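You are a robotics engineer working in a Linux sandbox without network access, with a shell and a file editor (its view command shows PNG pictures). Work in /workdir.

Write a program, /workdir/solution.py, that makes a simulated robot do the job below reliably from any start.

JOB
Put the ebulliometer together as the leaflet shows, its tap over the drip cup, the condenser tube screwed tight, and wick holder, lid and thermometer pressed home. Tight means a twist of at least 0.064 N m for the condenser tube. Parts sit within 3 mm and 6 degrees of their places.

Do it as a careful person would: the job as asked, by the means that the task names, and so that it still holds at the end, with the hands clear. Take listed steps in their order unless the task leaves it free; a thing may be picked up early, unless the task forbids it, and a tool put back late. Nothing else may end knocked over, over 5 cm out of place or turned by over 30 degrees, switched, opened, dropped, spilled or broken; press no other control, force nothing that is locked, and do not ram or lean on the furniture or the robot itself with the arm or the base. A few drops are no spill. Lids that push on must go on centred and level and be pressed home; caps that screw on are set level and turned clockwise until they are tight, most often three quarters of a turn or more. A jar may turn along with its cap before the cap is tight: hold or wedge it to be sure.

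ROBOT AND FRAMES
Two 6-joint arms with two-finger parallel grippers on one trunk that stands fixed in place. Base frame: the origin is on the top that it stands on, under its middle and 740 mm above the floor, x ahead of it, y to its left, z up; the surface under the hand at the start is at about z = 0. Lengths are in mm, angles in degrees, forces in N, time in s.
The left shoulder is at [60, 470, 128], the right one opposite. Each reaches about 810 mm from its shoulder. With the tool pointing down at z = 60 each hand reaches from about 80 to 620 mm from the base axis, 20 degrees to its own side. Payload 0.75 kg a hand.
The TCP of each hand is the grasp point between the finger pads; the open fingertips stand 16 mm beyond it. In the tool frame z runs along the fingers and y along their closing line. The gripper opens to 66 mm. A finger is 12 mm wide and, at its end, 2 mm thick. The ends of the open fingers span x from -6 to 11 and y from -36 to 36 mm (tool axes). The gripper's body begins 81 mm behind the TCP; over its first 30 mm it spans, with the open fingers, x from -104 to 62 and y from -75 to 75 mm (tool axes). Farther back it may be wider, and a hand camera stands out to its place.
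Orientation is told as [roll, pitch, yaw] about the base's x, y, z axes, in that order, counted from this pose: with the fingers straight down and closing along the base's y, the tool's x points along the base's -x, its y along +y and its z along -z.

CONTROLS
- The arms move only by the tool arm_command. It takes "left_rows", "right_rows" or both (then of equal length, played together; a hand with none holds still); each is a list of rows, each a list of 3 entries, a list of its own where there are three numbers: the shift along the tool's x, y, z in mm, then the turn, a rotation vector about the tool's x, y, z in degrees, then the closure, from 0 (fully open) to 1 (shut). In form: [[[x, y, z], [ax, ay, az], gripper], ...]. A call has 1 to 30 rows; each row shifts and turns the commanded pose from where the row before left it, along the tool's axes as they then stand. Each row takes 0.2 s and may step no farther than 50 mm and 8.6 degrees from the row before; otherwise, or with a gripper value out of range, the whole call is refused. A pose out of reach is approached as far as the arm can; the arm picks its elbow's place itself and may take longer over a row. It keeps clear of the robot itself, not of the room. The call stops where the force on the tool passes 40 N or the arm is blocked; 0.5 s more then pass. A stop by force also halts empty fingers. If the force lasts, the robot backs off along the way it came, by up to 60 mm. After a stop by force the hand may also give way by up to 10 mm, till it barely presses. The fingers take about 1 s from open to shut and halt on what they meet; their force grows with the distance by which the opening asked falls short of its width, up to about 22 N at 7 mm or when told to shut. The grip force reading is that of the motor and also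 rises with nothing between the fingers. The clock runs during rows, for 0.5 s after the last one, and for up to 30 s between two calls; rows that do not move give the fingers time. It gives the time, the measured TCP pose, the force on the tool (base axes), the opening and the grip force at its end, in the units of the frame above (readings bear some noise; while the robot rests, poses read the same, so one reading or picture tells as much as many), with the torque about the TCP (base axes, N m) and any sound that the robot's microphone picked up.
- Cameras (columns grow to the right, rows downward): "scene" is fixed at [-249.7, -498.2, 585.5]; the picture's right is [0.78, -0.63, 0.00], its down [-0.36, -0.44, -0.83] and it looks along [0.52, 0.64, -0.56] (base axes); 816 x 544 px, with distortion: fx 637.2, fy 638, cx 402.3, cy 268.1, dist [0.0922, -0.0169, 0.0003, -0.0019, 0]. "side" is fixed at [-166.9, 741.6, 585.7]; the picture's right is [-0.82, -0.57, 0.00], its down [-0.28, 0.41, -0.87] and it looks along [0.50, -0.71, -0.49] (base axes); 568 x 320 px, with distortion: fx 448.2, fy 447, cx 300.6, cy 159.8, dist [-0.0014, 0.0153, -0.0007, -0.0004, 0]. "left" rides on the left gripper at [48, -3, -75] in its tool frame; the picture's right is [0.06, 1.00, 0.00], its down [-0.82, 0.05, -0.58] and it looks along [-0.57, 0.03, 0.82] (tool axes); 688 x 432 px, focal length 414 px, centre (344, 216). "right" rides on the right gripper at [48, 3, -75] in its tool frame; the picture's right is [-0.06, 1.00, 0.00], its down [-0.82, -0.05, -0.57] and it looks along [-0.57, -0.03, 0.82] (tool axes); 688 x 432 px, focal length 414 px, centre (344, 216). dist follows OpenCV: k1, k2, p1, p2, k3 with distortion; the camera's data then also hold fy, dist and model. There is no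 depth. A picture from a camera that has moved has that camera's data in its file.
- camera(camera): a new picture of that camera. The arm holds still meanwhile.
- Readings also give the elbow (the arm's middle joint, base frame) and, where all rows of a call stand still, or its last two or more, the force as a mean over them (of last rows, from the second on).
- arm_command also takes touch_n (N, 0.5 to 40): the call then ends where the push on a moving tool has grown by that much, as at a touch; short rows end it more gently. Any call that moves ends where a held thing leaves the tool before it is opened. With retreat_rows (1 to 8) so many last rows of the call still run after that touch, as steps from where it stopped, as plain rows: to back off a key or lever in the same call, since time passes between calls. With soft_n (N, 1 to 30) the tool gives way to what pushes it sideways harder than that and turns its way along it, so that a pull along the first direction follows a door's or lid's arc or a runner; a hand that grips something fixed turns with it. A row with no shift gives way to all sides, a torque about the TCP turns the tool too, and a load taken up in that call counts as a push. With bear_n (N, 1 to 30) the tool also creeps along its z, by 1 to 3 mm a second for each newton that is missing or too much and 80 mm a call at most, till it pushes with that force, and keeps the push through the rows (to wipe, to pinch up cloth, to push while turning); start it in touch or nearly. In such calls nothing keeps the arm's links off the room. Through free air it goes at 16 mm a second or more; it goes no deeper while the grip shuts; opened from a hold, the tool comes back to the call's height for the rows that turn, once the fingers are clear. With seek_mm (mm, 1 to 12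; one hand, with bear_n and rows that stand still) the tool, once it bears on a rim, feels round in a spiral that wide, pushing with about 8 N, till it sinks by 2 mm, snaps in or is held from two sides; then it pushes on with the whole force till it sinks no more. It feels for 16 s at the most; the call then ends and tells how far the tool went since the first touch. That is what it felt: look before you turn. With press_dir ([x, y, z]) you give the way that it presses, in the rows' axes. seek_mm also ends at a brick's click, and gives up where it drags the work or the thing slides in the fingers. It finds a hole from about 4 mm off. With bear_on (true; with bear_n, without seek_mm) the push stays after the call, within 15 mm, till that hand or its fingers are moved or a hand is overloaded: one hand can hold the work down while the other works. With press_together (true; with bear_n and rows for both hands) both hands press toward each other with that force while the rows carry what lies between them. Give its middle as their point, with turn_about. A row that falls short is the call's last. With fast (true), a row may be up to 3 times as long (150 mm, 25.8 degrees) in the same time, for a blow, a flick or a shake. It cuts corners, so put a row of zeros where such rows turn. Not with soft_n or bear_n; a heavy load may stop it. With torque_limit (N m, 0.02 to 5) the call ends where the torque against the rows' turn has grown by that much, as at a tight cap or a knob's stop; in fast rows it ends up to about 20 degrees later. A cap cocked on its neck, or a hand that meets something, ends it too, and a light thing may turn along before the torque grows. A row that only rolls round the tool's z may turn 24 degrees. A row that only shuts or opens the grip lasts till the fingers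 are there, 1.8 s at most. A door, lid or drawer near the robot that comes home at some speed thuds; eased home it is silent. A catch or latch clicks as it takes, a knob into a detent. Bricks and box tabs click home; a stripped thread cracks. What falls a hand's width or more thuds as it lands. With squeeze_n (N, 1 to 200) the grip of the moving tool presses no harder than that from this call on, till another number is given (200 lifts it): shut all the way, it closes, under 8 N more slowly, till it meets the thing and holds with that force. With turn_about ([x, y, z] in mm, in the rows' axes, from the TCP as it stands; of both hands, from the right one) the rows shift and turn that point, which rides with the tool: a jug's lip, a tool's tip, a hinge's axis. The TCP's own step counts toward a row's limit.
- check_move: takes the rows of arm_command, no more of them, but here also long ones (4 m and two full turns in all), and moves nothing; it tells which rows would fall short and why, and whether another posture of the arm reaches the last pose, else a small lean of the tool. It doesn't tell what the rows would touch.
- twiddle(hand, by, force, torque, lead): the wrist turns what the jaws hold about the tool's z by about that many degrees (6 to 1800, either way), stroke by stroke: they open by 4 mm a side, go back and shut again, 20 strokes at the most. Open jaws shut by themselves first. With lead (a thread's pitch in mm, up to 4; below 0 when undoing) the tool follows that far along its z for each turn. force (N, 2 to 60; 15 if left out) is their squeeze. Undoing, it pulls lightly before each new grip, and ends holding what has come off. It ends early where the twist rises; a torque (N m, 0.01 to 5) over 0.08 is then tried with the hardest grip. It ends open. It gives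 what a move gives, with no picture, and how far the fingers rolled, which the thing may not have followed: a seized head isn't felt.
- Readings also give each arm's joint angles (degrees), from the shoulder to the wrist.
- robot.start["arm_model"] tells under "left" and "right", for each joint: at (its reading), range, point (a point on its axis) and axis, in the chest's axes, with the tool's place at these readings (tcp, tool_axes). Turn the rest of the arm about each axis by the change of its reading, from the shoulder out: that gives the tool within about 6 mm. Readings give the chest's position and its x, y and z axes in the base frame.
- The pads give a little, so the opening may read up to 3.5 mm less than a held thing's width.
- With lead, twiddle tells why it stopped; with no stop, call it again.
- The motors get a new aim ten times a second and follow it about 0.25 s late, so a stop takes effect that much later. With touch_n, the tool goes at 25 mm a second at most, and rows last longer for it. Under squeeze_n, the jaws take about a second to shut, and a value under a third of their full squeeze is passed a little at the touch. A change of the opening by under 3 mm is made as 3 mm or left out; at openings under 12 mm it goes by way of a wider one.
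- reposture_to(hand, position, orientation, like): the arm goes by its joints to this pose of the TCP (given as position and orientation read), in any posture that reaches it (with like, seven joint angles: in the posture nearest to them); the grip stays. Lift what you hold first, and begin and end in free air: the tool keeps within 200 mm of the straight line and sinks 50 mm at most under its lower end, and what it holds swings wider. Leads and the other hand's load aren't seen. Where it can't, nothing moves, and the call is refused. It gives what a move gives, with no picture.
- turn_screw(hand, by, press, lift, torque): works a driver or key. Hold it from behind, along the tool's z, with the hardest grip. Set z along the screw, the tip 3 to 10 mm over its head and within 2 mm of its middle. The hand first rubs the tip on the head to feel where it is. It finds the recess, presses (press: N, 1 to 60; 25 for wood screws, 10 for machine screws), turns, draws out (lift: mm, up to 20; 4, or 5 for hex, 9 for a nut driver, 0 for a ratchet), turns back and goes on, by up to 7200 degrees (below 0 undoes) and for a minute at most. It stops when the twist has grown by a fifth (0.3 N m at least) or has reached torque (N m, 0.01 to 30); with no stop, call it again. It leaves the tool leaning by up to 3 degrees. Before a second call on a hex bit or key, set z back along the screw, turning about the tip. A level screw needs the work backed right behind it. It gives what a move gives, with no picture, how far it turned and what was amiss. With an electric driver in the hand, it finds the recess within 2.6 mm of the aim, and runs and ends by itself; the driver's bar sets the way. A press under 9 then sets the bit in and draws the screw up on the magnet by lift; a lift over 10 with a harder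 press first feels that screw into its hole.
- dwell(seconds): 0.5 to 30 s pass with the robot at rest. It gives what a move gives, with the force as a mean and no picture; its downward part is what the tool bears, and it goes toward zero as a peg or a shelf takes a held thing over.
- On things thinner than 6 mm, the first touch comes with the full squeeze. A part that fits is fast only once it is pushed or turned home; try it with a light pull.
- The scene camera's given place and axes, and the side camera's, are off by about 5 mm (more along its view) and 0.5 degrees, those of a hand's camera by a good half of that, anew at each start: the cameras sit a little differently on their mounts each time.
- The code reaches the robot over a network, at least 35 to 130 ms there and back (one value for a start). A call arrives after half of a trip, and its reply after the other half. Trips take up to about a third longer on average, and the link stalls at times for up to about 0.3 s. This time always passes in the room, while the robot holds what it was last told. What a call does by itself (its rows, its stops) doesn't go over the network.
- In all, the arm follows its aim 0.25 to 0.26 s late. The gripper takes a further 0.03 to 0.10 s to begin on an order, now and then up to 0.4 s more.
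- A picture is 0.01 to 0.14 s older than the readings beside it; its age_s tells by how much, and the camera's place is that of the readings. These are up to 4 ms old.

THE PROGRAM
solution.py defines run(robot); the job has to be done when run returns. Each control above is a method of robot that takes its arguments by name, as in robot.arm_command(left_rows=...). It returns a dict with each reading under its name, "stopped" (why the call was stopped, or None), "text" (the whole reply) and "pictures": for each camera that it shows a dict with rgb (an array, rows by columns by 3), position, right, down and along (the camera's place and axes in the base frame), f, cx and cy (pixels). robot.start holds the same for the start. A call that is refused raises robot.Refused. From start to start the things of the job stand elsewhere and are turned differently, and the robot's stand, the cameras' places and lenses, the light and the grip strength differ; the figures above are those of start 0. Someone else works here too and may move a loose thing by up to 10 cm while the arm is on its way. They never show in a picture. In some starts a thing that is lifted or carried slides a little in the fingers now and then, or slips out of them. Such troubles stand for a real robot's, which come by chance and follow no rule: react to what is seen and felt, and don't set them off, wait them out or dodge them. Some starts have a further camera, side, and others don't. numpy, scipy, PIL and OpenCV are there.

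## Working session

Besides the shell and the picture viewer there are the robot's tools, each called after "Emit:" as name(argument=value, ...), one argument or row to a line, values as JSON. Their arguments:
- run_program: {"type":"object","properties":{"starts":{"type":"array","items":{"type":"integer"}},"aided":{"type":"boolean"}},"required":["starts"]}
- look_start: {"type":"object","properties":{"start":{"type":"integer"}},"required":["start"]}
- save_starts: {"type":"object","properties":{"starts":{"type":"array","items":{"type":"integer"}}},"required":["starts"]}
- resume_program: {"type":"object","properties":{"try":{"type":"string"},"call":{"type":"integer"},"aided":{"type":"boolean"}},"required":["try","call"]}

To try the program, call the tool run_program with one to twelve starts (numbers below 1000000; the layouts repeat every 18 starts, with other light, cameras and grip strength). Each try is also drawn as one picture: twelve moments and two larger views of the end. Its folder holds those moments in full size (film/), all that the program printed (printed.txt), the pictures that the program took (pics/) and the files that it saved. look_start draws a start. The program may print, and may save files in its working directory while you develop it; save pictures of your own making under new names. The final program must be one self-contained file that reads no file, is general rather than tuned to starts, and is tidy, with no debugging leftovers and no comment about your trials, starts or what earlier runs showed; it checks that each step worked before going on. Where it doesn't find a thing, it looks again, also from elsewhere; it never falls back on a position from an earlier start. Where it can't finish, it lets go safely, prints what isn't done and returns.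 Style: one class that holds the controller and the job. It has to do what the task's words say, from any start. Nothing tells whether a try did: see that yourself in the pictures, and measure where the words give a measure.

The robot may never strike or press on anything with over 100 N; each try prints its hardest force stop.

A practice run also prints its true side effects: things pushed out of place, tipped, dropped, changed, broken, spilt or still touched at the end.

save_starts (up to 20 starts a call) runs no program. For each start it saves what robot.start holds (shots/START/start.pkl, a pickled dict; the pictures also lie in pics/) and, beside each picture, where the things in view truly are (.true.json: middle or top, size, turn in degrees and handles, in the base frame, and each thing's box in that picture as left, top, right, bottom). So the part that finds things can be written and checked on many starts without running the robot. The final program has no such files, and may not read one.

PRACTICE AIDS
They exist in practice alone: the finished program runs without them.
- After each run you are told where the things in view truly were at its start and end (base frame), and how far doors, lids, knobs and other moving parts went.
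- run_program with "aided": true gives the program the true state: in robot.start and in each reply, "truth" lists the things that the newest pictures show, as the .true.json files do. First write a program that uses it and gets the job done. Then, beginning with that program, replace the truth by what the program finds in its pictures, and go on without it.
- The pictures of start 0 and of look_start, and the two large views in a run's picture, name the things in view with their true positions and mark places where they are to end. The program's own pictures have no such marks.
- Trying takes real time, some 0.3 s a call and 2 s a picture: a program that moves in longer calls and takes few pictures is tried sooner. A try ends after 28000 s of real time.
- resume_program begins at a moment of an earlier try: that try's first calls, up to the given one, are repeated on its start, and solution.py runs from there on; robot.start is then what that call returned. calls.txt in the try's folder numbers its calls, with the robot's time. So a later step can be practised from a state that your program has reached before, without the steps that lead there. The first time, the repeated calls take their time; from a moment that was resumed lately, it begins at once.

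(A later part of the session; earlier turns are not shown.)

```bash
cd /workdir; cat build.sh; cat tools/devlib.py; cat tools/dev.py; cat tools/core.py; cat exp/e2.py; cat exp/e3.py; cat tools/t2.py; cat tools/dimfit.py; python3 tools/truth.py
```

```text
#!/bin/bash
# build.sh [experiment file]
cd /workdir
if [ -n "$1" ]; then cat src/[a-y]_*.py tools/devlib.py tools/dev.py "$1" > solution.py; else cat src/[a-z]_*.py > solution.py; fi
python3 -m py_compile solution.py
TN={'ebulliometer foot':'foot','spirit lamp':'lamp','slotted chimney':'chimney','copper boiler':'boiler','cooling jacket':'jacket','drip cup':'cup','wick holder':'wick','condenser tube':'tube','jacket lid':'lid','thermometer':'thermometer','thermometer holder':'rack','ebulliometer leaflet':'leaflet'}
def tpose(t):
    n=TN[t['name']];return pose([*t['centre'][:2],t['foot_top_z'][0]])@spin(2,radians(t['yaw']))@shift(y={'boiler':17,'foot':20}.get(n,0))
def draw(A,v,sc=1.5,flip=True):
    rgb=(v.colour@inv(OPPONENT.T)).clip(0,255);im=(255*(rgb[...,::-1]/255.)**.75).astype(np.uint8)
    im[~v.free,0]=np.maximum(im[~v.free,0],110);im=cv2.resize(im,None,fx=sc,fy=sc,interpolation=cv2.INTER_CUBIC);cam=A.frames(v.hand,v.joints[v.hand])[3]
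    for n in A.poses:
        M=inv(cam)@A.where(n,v.joints);P,D=A.visible_edges(v,n,M)
        for q in project(v,placed(M,P)): cv2.circle(im,tuple(np.rint(((q+.5)*sc-.5)*8).astype(int)),7,(255,0,255),-1,cv2.LINE_AA,3)
    return np.ascontiguousarray(im[::-1,::-1]) if flip else im
def sheet(ims,cols=2,out='/workdir/view/a.png'):
    ims=list(ims);ims+=[0*ims[0]]*(-len(ims)%cols);cv2.imwrite(out,np.vstack([np.hstack(ims[i:i+cols]) for i in range(0,len(ims),cols)]))


# ======== development harness
import pickle as _pk, time as _time, traceback as _tb
np.set_printoptions(precision=2,suppress=True,linewidth=200)
class Logged:
    def __init__(s,robot): s.r=robot;s.start=robot.start;s.Refused=robot.Refused;s.log=[('start',{},robot.start)];s.truth={};s.note(robot.start)
    def note(s,r):
        for t in r.get('truth') or []:
            if t['name'] in TN: s.truth[TN[t['name']]]=t
    def __getattr__(s,k):
        def call(**a):
            r=getattr(s.r,k)(**a);s.note(r);c=dict(r)
            if c.get('pictures'): c['pictures']={h:{**p,'rgb':cv2.imencode('.png',p['rgb'])[1]} for h,p in c['pictures'].items()}
            s.log.append((k,a,c));return r
        return call
    def save(s): _pk.dump(s.log,open('log.pkl','wb'))
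def run(robot):
    R=Logged(robot);A=Assembler(R)
    try: experiment(A,R)
    except Exception: _tb.print_exc(file=__import__('sys').stdout)
    finally: R.save()
import sys,pickle,time,glob;sys.path.insert(0,'/workdir/tools')
from truth import truth,NAMES
exec(compile(''.join(open(f).read() for f in sorted(glob.glob('/workdir/src/[a-y]_*.py'))),'/workdir/view/built.py','exec'))
open('/workdir/view/built.py','w').write(''.join(open(f).read() for f in sorted(glob.glob('/workdir/src/[a-y]_*.py'))))
np.set_printoptions(precision=2,suppress=True,linewidth=200)
exec(open('/workdir/tools/devlib.py').read())
def loadlog(run):
    if not run.startswith('runs/'): run=sorted(glob.glob('/workdir/runs/%03d_*'%int(run.split(':')[0])+(('start'+run.split(':')[1]) if ':' in run else '')))[0]
    L=pickle.load(open(run+'/log.pkl','rb'))
    for k,a,r in L[1:]:
        for p in (r.get('pictures') or {}).values(): p['rgb']=cv2.imdecode(p['rgb'],1)
    return L
class End(BaseException): pass
class Replay:
    Refused=type('Refused',(Exception,),{})
    def __init__(s,L,stop=None): s.L=L;s.start=L[0][2];s.i=0;s.stop=stop or len(L)-1;s.truth={}
    def __getattr__(s,k):
        def call(**a):
            if s.i>=s.stop: raise End
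            s.i+=1;kk,aa,r=s.L[s.i]
            if kk!=k: print('DIVERGED at',s.i,k,kk);raise End
            for t in r.get('truth') or []:
                if t['name'] in TN: s.truth[TN[t['name']]]=t
            return r
        return call
def survey_views(L,n=18):
    A=Assembler(SimpleNamespace(start=L[0][2]));V=[];T={}
    for k,a,r in L[1:]:
        if k=='camera':
            V.append(A.add_view(r['pictures'][a['camera']],a['camera']));T.update({TN[t['name']]:tpose(t) for t in r.get('truth') or [] if t['name'] in TN})
            if len(V)==n: break
        elif 'left_position' in r: A.reading=r
    return A,V,T
def experiment(A,R):
    for hand in SIDE: A.move(hand,(PARKED-A.joints(hand))*[0,1,1,1,1,0],rest=0)
    A.park('right');h='left';out={}
    T=pose(SHOULDER[h]*[1,1,0])@spin(2,SIDE[h]*radians(30))@shift(470,0,230)@pointing(0,0);A.travel(h,A.joints_for(h,T))
    for j,st in enumerate((.06,.16,.14,.08,.1,.1)):
        o=[];c=np.zeros(6)
        for s in [1]*8+[-1]*14+[1]*10+[0]*2:
            d=np.eye(6)[j]*radians(st*s);c+=d;q=A.joints(h);A.play(h,np.array([q,q+d]));o.append(np.r_[np.degrees(c),np.degrees(A.joints(h)),np.delete(A.reading[h+'_joint angles'],2)])
        out[j]=np.array(o)
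    _pk.dump(out,open('servo.pkl','wb'))
def experiment(A,R):
    global JOINT_PLAY
    for hand in SIDE: A.move(hand,(PARKED-A.joints(hand))*[0,1,1,1,1,0],rest=0)
    A.park('right');h='left';res={}
    for reach,z,lean in((470,150,0),(560,260,45),(330,150,0)):
        T=pose(SHOULDER[h]*[1,1,0])@spin(2,SIDE[h]*radians(5))@shift(reach,0,z)@pointing(0,radians(lean));A.travel(h,A.joints_for(h,T));pt=inv(T)@np.r_[T[:3,3]-[0,0,50],1]
        for rep in range(3):
            off=A.rng.normal(size=3)*[2,2,0]
            for name,play,gain in(('none',[0]*6,1),('j1',[.13,0,0,0,0,0],1),('j12',[.13,.5,.1,0,0,0],1),('j12g',[.13,.5,.1,0,0,0],.6)):
                JOINT_PLAY=radians(play);A.move(h,A.joints_for(h,shift(z=45)@T)-A.joints(h),rest=0);A.move(h,A.joints_for(h,T)-A.joints(h));e=[]
                for k in range(1,8):
                    G=pose(off-[0,0,3*k])@T;m=(A.tool(h)@pt-G@pt)[:3];A.step_to(h,A.joints_for(h,pose(m*[1,1,0]*(1-gain)*(k>1))@G),pace=15,rest=0);e.append((A.tool(h)@pt-G@pt)[:3])
                res.setdefault((reach,name),[]).append(e)
    for k,e in res.items(): e=np.array(e);print(k,'first',abs(e[:,0]).mean(0),'then rms',np.sqrt((e[:,1:]**2).mean((0,1))),'mean',e[:,1:].mean((0,1)),'max xy',norm(e[:,1:,:2],axis=2).max().round(1))
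exec(open('tools/core.py').read());exec(open('tools/dimfit.py').read())
def old_records(runs):
  R=[]
  for run in runs:
    L=pickle.load(open(run+'/log.pkl','rb'));A=Assembler(SimpleNamespace(start=L[0]['reply']))
    pics=[e for e in L if e['kind']=='pic' and e['hand'] in SIDE];keys={};cur={};V=[]
    for e in pics:
        A.reading=e['reply'];v=A.add_view(e['pic'],e['hand'])
        for t in e['truth']:
            n=TN.get(t['name'])
            if n and (n not in cur or norm(tpose(t)-cur[n])>3): cur[n]=tpose(t);keys[n]=(n,len(V));A.assume(n,cur[n],spread(.6,.5 if n in RACKED else .05,.3 if n in RACKED else .05,.5))
        for n in sorted(A.poses,key=lambda n:n!='foot'): A.observe(v,n)
        v.good=[n for n,f in A.observe_all(v).items() if f and f.support>.4];v.distance=None;V.append(v)
        R.append((run,v,{h:A.error[h].copy() for h in SIDE},{n:(keys[n],A.poses[n],None) for n in A.poses}))
    for r in R[::-1]:
        if r[0]==run:
            for h in SIDE: r[2][h][:12]=A.error[h][:12];r[2][h][18:]=A.error[h][18:]
  return R
if __name__=='__main__': x=dimfit(old_records(sys.argv[1:]),list(SHAPES))
# batch fit of per-primitive corrections.  records: list of (run, view, errors, {name:(key,pose,holder)})
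def prim_basis(e):
    """list of (label, dE) for one primitive"""
    n=len(e);z=np.zeros((n,7));out=[]
    if abs(e[:,6]).max()>0:
        d=z.copy();d[:,6]=np.sign(e[:,6]);out.append(('rho',d))
    c=e[:,:3].mean(0);flat=np.ptp(e[:,2])<1e-6;straight=np.ptp(e[:,3:6],axis=0).max()<1e-6
    if flat:
        d=z.copy();d[:,2]=1;out.append(('z',d))
        if not straight:
            d=z.copy();d[:,0]=e[:,4];d[:,1]=-e[:,3];out.append(('r',d))
    if not(straight and abs(e[0,3])>.9): d=z.copy();d[:,0]=1;out.append(('x',d))
    if not(straight and abs(e[0,4])>.9): d=z.copy();d[:,1]=1;out.append(('y',d))
    return out
def describe(e):
    c=e[:,:3].mean(0);flat=np.ptp(e[:,2])<1e-6;straight=np.ptp(e[:,3:6],axis=0).max()<1e-6
    if flat and not straight: return 'ring r%.1f z%.1f (%.0f,%.0f)'%(np.hypot(*(e[:,:2]-c[:2]).T).mean(),c[2],c[0],c[1])
    return 'line rho%.1f (%.0f,%.0f,%.0f)'%(abs(e[0,6]),*c)
def dimfit(records,names,sigs=(2,1.5,1.5,1.2,1,1,1,1),near=330):
    par=[];base={n:SHAPES[n].samples.copy() for n in SHAPES};B={n:[] for n in SHAPES};own={}
    for n in SHAPES:
        o=0;own[n]=np.concatenate([[k]*len(e) for k,e in enumerate(SHAPES[n].edges)])
        for k,e in enumerate(SHAPES[n].edges):
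            for lab,d in prim_basis(e):
                if lab in'xy' and n not in('foot','boiler','leaflet') or n=='foot' and lab=='x' or n=='rack' and k!=1: continue
                D=np.zeros_like(base[n]);D[o:o+len(e)]=d;B[n].append((len(par),D));par.append((n,k,lab))
            o+=len(e)
    sd=np.array([.05 if (l=='z' and base[n][own[n]==k,2].max()<.1) else .1 if l in'xy' and abs(base[n][own[n]==k,:2].mean(0)).max()<3.5 else 1.5 for n,k,l in par])
    th=np.zeros(len(par));idx={};N=len(par);x={};pri=[sd]
    def slot(key,s,v0):
        nonlocal N
        if key not in idx: idx[key]=np.arange(N,N+len(s));N+=len(s);pri.append(s);x[key]=v0
    keep=np.r_[0:12,18:24];P0={};A=Assembler.__new__(Assembler)
    for i,(run,v,err,things) in enumerate(records):
        for h in SIDE: slot((run,h),ARM_DOUBT[keep],err[h][keep].copy());slot((i,'loc',h),ARM_DOUBT[12:18],err[h][12:18].copy())
        for n,(key,T,hold) in things.items():
            flat=abs(T[2,3])<.3 and not hold
            slot((run,key),np.r_[3,3,.02,2e-4,2e-4,.03] if flat else np.r_[3,3,3,.03,.03,.03],np.zeros(6));P0.setdefault((run,key),T)
    pri=np.concatenate(pri)
    for sig in sigs:
        H=np.diag(1/pri**2);cur=np.zeros(N);cur[:len(par)]=th
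        for k in idx: cur[idx[k]]=x[k]
        b=-cur/pri**2;hit={};rs=[]
        now={n:base[n]+sum(th[j]*D for j,D in B[n]) for n in SHAPES}
        for i,(run,v,err,things) in enumerate(records):
            A.error={h:np.r_[x[run,h][:12],x[i,'loc',h],x[run,h][12:]] for h in SIDE}
            A.poses={n:P0[run,k]@twist(x[run,k]) for n,(k,T,hold) in things.items()};A.holder={n:t[2] for n,t in things.items() if t[2]}
            cam=A.frames(v.hand,v.joints[v.hand])[3];S={h:error_slopes(h,v.joints[h],A.error[h]) for h in SIDE}
            for n,(key,T,hold) in things.items():
                if n not in v.good: continue
                M=inv(cam)@A.where(n,v.joints);P,D=A.visible_edges(v,n,M)
                if len(P)<10: continue
                eye=inv(M)[:3,3];E=SHAPES[n].samples;allp=edge_points(E,eye);k=norm(P[:,None]-allp[None],axis=2).argmin(1);E=now[n];P=edge_points(E[k],eye)
                u,nn,J=edge_slopes(v,M,P,D);d,w=edge_offsets(v,u,nn,sig);dist=norm(placed(M,P),axis=1)
                if dist.mean()<near or n=='leaflet':
                    for q in set(own[n][k]): m=own[n][k]==q;hit.setdefault((n,q),[]).append((m.sum(),w[m].sum(),(w*d*d)[m].sum()))
                w=w*np.minimum(1,(200/dist)**2);rs.append(np.c_[d,w])
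                Jc=-J@adjoint(inv(M))@S[v.hand][1];cols=[idx[run,key],idx[run,v.hand],idx[i,'loc',v.hand]];Js=[J,Jc[:,keep],Jc[:,12:18]]
                if hold:
                    Jh=J@adjoint(inv(A.poses[n]))@S[hold][0]
                    if hold==v.hand: Js[1]=Js[1]+Jh[:,keep];Js[2]=Js[2]+Jh[:,12:18]
                    else: cols+=[idx[run,hold],idx[i,'loc',hold]];Js+=[Jh[:,keep],Jh[:,12:18]]
                cols.append([j for j,_ in B[n]]);Js.append(np.array([((edge_points(E[k]+.01*Dd[k],eye)-P)*J[:,:3]).sum(1)/.01 for _,Dd in B[n]]).T)
                c=np.concatenate(cols).astype(int);J=np.hstack(Js);H[np.ix_(c,c)]+=J.T@(J*w[:,None]);b[c]+=J.T@(w*d)
        s=solve(H,b);th+=s[:len(par)];rs=np.vstack(rs)
        for k in idx: x[k]=x[k]+s[idx[k]]
    print('rms',np.sqrt((rs[:,0]**2*rs[:,1]).sum()/rs[:,1].sum()).round(3),'loc',np.std([x[k] for k in x if len(k)==3 and k[2]==records[k[0]][1].hand],0)*[1,1,1,57,57,57])
    sg=np.sqrt(np.diag(inv(H)))
    for n in names:
        for k,e in enumerate(SHAPES[n].edges):
            h=np.sum(hit.get((n,k),[(1e-9,0,0)]),0)
            if h[0]>.5: print('%s %s n%d %.2f %.2f'%(n[:4],describe(e),h[0],h[1]/h[0],np.sqrt(h[2]/(h[1]+1e-9))),' '.join('%s%+.2f%s'%(l,th[j],'?'*int(sg[j]>.3)) for j,(m,q,l) in enumerate(par) if m==n and q==k and sd[j]>.2))
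    for n in SHAPES: SHAPES[n].samples=base[n]
    return x
0 foot(296,75,-175) lamp(57,181) chim(184,220,87) boil(430,406,84) jack(424,-185) cup(170,126) lid(150,-221) rack(300,-139,-87) leaf(518,74,-87)
1 foot(266,-19,-29) lamp(238,314) chim(199,225,56) boil(352,179,-91) jack(101,-90) cup(443,99) lid(426,-133) rack(383,-289,-85) leaf(598,13,-94)
2 foot(268,20,107) lamp(69,301) chim(422,172,-158) boil(287,284,26) jack(360,-239) cup(54,71) lid(59,-190) rack(280,-241,-80) leaf(584,-80,-91)
3 foot(86,-221,31) lamp(399,134) chim(267,260,-65) boil(284,170,87) jack(398,-199) cup(39,80) lid(199,-60) rack(285,-237,-94)
4 foot(298,221,-21) lamp(286,70) chim(107,147,40) boil(305,504,62) jack(48,229) cup(323,589) lid(494,-184) leaf(532,300,-88) rack(317,-151,-80)
5 foot(201,195,-144) lamp(162,-1) chim(382,187,-94) boil(366,303,-90) jack(386,43) cup(279,340) lid(159,-236) rack(335,-110,-108) leaf(598,204,-92)
6 foot(295,37,-137) lamp(423,199) chim(246,241,-15) boil(255,372,102) jack(81,-23) cup(136,275) lid(461,-220) rack(264,-180,-104) leaf(619,125,-82)
7 foot(291,-119,55) lamp(258,271) chim(111,23,50) boil(274,51,5) jack(97,-179) cup(354,120) lid(73,-106) rack(394,-363,-86) leaf(583,-83,-80)
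8 foot(208,-5,-133) lamp(394,98) chim(83,255,-33) boil(372,250,-84) jack(38,-261) cup(230,344) lid(261,-240) rack(379,-177,-71) leaf(572,0,-83)
9 foot(203,-34,110) lamp(54,-184) chim(256,244,-171) boil(377,271,18) jack(214,-244) cup(165,331) lid(118,105) rack(396,-122,-108) leaf(572,-83,-87)
10 foot(209,-12,-78) lamp(139,-154) chim(206,252,-92) boil(361,270,107) jack(296,-211) cup(397,169) lid(346,-35) rack(393,-189,-101) leaf(565,62,-94)
11 foot(345,61,-177) lamp(426,327) chim(187,166,-133) boil(349,279,-172) jack(199,-37) cup(257,287) lid(128,-145) rack(427,-164,-108) leaf(626,197,-82)
12 foot(200,-97,67) lamp(416,-88) chim(468,84,-94) boil(381,231,-132) jack(332,59) cup(268,110) lid(462,-179) rack(302,-327,-70) leaf(634,-69,-85)
13 foot(181,-122,73) lamp(163,40) chim(214,261,157) boil(374,17,-165) jack(227,-448) cup(458,177) lid(288,6) rack(366,-257,-106) leaf(632,-149,-100)
14 foot(267,-84,-179) lamp(184,40) chim(107,211,-150) boil(332,178,-139) jack(116,-231) cup(441,178) lid(273,-267) rack(390,-272,-116) leaf(644,12,-85)
15 foot(358,-147,0) lamp(157,59) chim(228,247,-159) boil(436,9,-153) jack(233,-517) cup(375,132) lid(166,-289) rack(435,-356,-104)
16 foot(246,17,140) lamp(243,333) chim(443,21,-106) boil(425,167,138) jack(222,-149) cup(232,197) lid(365,-192) rack(370,-346,-66) leaf(608,23,-91)
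17 foot(345,58,-179) lamp(516,288) chim(20,203,121) boil(301,392,104) jack(108,155) cup(385,210) lid(135,-144) rack(382,-137,-101) leaf(569,-10,-95)
```

View /workdir/start0/pics/000_scene.png

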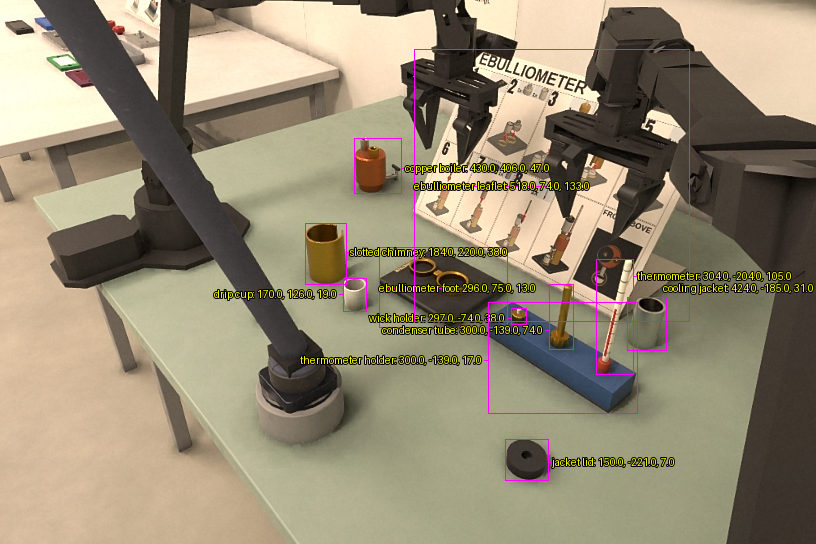

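```bash
cd /workdir; ls view pics; ls runs/008_start4 runs/008_start4/pics | head -60; cat shots/0/pics/*scene.true.json | head -150
```

```text
pics:

view:
a.png
b.png
ba.pkl
ba2.pkl
built.py
c.png
layouts.txt
scenes0.png
scenes1.png
scenes2.png
runs/008_start4:
calls.txt
film
film.png
log.pkl
pics
printed.txt
servo.pkl
solution.py

runs/008_start4/pics:
000_left.json
000_left.png
000_right.json
000_right.png
000_scene.json
000_scene.png
000_side.json
000_side.png
006_left.json
006_left.png
009_left.json
009_left.png
011_left.json
011_left.png
013_left.json
013_left.png
016_left.json
016_left.png
018_left.json
018_left.png
021_left.json
021_left.png
023_left.json
023_left.png
025_left.json
025_left.png
029_right.json
029_right.png
031_right.json
031_right.png
034_right.json
034_right.png
036_right.json
036_right.png
038_right.json
038_right.png
041_right.json
041_right.png
043_right.json
043_right.png
046_right.json
046_right.png
048_right.json
048_right.png
{"time_s": 0.0, "things": [{"name": "ebulliometer foot", "centre": [296.0, 75.0, 13.0], "size": [130.0, 150.0, 26.0], "yaw": -175.0, "tilt": 0, "foot_top_z": [0.0, 26.0], "box": [379, 247, 507, 327]}, {"name": "spirit lamp", "centre": [57.0, 181.0, 17.0], "size": [38.0, 38.0, 34.0], "yaw": 129.0, "tilt": 0, "foot_top_z": [0.0, 34.0]}, {"name": "slotted chimney", "centre": [184.0, 220.0, 38.0], "size": [58.0, 57.0, 75.0], "yaw": 87.0, "tilt": 0, "foot_top_z": [0.0, 75.0], "box": [305, 223, 346, 284]}, {"name": "copper boiler", "centre": [430.0, 406.0, 47.0], "size": [59.0, 93.0, 93.0], "yaw": 84.0, "tilt": 0, "foot_top_z": [0.0, 93.0], "box": [354, 138, 401, 193]}, {"name": "cooling jacket", "centre": [424.0, -185.0, 31.0], "size": [36.0, 36.0, 62.0], "yaw": 99.0, "tilt": 0, "foot_top_z": [0.0, 62.0], "box": [627,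 297, 666, 350]}, {"name": "drip cup", "centre": [170.0, 126.0, 19.0], "size": [33.0, 33.0, 38.0], "yaw": -131.0, "tilt": 0, "foot_top_z": [0.0, 38.0], "box": [343, 278, 366, 311]}, {"name": "wick holder", "centre": [297.0, -74.0, 38.0], "size": [19.0, 19.0, 29.0], "yaw": -87.0, "tilt": 0, "foot_top_z": [23.0, 52.0], "box": [511, 308, 526, 324]}, {"name": "condenser tube", "centre": [300.0, -139.0, 74.0], "size": [24.0, 24.0, 104.0], "yaw": -87.0, "tilt": 0, "foot_top_z": [22.0, 126.0], "box": [549, 284, 573, 349]}, {"name": "jacket lid", "centre": [150.0, -221.0, 7.0], "size": [43.0, 43.0, 13.0], "yaw": -138.0, "tilt": 0, "foot_top_z": [0.0, 13.0], "box": [505, 439, 548, 480]}, {"name": "thermometer", "centre": [304.0, -204.0, 105.0], "size": [15.0, 15.0, 178.0], "yaw": -87.0, "tilt": 0, "foot_top_z": [16.0, 194.0], "box": [596, 259, 633, 374]}, {"name": "thermometer holder", "centre": [300.0, -139.0, 17.0], "size": [190.0, 50.0, 34.0], "yaw": -87.0, "tilt": 0, "foot_top_z": [0.0, 34.0], "box": [488, 302, 637, 413]}, {"name": "ebulliometer leaflet", "centre": [518.0, 74.0, 133.0], "size": [420.0, 193.0, 265.0], "yaw": -87.0, "tilt": 0, "foot_top_z": [0.0, 265.0], "box": [414, 49, 689, 321]}]}
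```

```bash
cd /workdir; ls runs/002_start0/pics runs/003_start0/pics runs/004_start0/pics | grep png | tr '\n' ' '; cat tools/sheet.py tools/crop.py tools/rect.py
```

```text
000_left.png 000_right.png 000_scene.png 000_side.png 008_left.png 010_left.png 012_left.png 014_left.png 018_right.png 020_right.png 000_left.png 000_right.png 000_scene.png 000_side.png 004_left.png 007_left.png 009_left.png 011_left.png 014_left.png 016_left.png 020_left.png 022_left.png 024_left.png 028_left.png 030_left.png 033_left.png 035_left.png 039_left.png 041_left.png 043_left.png 047_left.png 050_left.png 052_left.png 054_left.png 057_left.png 059_left.png 061_left.png 064_left.png 070_right.png 072_right.png 074_right.png 079_right.png 082_right.png 086_right.png 089_right.png 093_right.png 098_right.png 103_right.png 000_left.png 000_right.png 000_scene.png 000_side.png import sys,cv2,numpy as np
# usage: sheet.py out cols scale [r] files...
out,cols,sc=sys.argv[1],int(sys.argv[2]),float(sys.argv[3]); fs=sys.argv[4:]
rot=fs[0]=='r'
if rot: fs=fs[1:]
ims=[]
for f in fs:
    im=cv2.imread(f)
    if rot: im=im[::-1,::-1].copy()
    if ims: im=cv2.resize(im,(ims[0].shape[1],ims[0].shape[0]),interpolation=cv2.INTER_CUBIC if sc>1 else cv2.INTER_AREA)
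    else: im=cv2.resize(im,None,fx=sc,fy=sc,interpolation=cv2.INTER_CUBIC if sc>1 else cv2.INTER_AREA)
    cv2.putText(im,f.split('/')[-1][:-4],(4,16),0,.55,(0,255,255),1); ims.append(im)
while len(ims)%cols: ims.append(ims[0]*0)
cv2.imwrite(out,np.vstack([np.hstack(ims[i:i+cols]) for i in range(0,len(ims),cols)]))
import sys,cv2,numpy as np
# usage: crop.py out cols scale w h  file:x:y ...   (x,y = crop centre)
out,cols,sc,w,h=sys.argv[1],int(sys.argv[2]),float(sys.argv[3]),int(sys.argv[4]),int(sys.argv[5]); ims=[]
for a in sys.argv[6:]:
    f,x,y=a.split(':'); im=cv2.imread(f); x=int(np.clip(int(x)-w//2,0,im.shape[1]-w)); y=int(np.clip(int(y)-h//2,0,im.shape[0]-h))
    im=cv2.resize(im[y:y+h,x:x+w],None,fx=sc,fy=sc,interpolation=cv2.INTER_CUBIC)
    im=(255*(im/255.)**.75).astype(np.uint8)
    cv2.putText(im,f.split('/')[-1][:-4]+f' @{x},{y}',(4,16),0,.5,(0,255,255),1); ims.append(im)
while len(ims)%cols: ims.append(ims[0]*0)
cv2.imwrite(out,np.vstack([np.hstack(ims[i:i+cols]) for i in range(0,len(ims),cols)]))
import sys;sys.path.insert(0,'tools')
from ba import *
def rect(v,T,o,ex,ey,xr,yr,sc):
    x,y=np.meshgrid(np.arange(xr[0],xr[1],1/sc),np.arange(yr[1],yr[0],-1/sc))
    X=np.array(o)+x[...,None]*np.array(ex)+y[...,None]*np.array(ey);u=v.proj(app(inv(v.T)@T,X)).astype(np.float32)
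    im=cv2.remap((255*(v.rgb[...,::-1]/255.)**.7).astype(np.uint8),u[...,0],u[...,1],cv2.INTER_CUBIC)
    for gx in range(int(np.ceil(xr[0]/10))*10,xr[1],10):
        cv2.putText(im,str(gx),(int((gx-xr[0])*sc)-8,12),0,.35,(255,255,0),1)
        for gy in range(int(np.ceil(yr[0]/10))*10,yr[1],10):
            cv2.drawMarker(im,(int((gx-xr[0])*sc),int((yr[1]-gy)*sc)),(255,255,0),0,5)
            cv2.putText(im,str(gy),(0,int((yr[1]-gy)*sc)+4),0,.35,(255,255,0),1)
    return im
if __name__=='__main__':
    L,V=load('runs/003_start0');D,O,Ts=pickle.load(open('view/ba.pkl','rb'))
    for v,T in zip(V,Ts): v.T=T
    g=lambda v,n:O[key(n,v.W[n])]
    a=np.hstack([rect(V[k],g(V[k],'foot'),[0,0,z],[1,0,0],[0,1,0],(-70,70),(-85,85),4) for k,z in((0,22),(4,22),(10,12))])
    b=np.hstack([rect(V[k],g(V[k],'boiler'),[0,0,0],ex,[0,0,1],(-70,35),(-10,100),4) for k,ex in((20,[0,1,0]),(21,[0,1,0]),(19,[0,1,0]),(26,[0,1,0]))])
    cv2.imwrite('view/a.png',np.vstack([a,b]))
```

```bash
cd /workdir; python3 tools/sheet.py view/a.png 4 0.55 r runs/003_start0/pics/0{70,72,74,79,82,86,89,93,98}_right.png runs/003_start0/pics/103_right.png runs/002_start0/pics/0{08,10,12,14}_left.png runs/002_start0/pics/0{18,20}_right.png
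```

```text
(no output)
```

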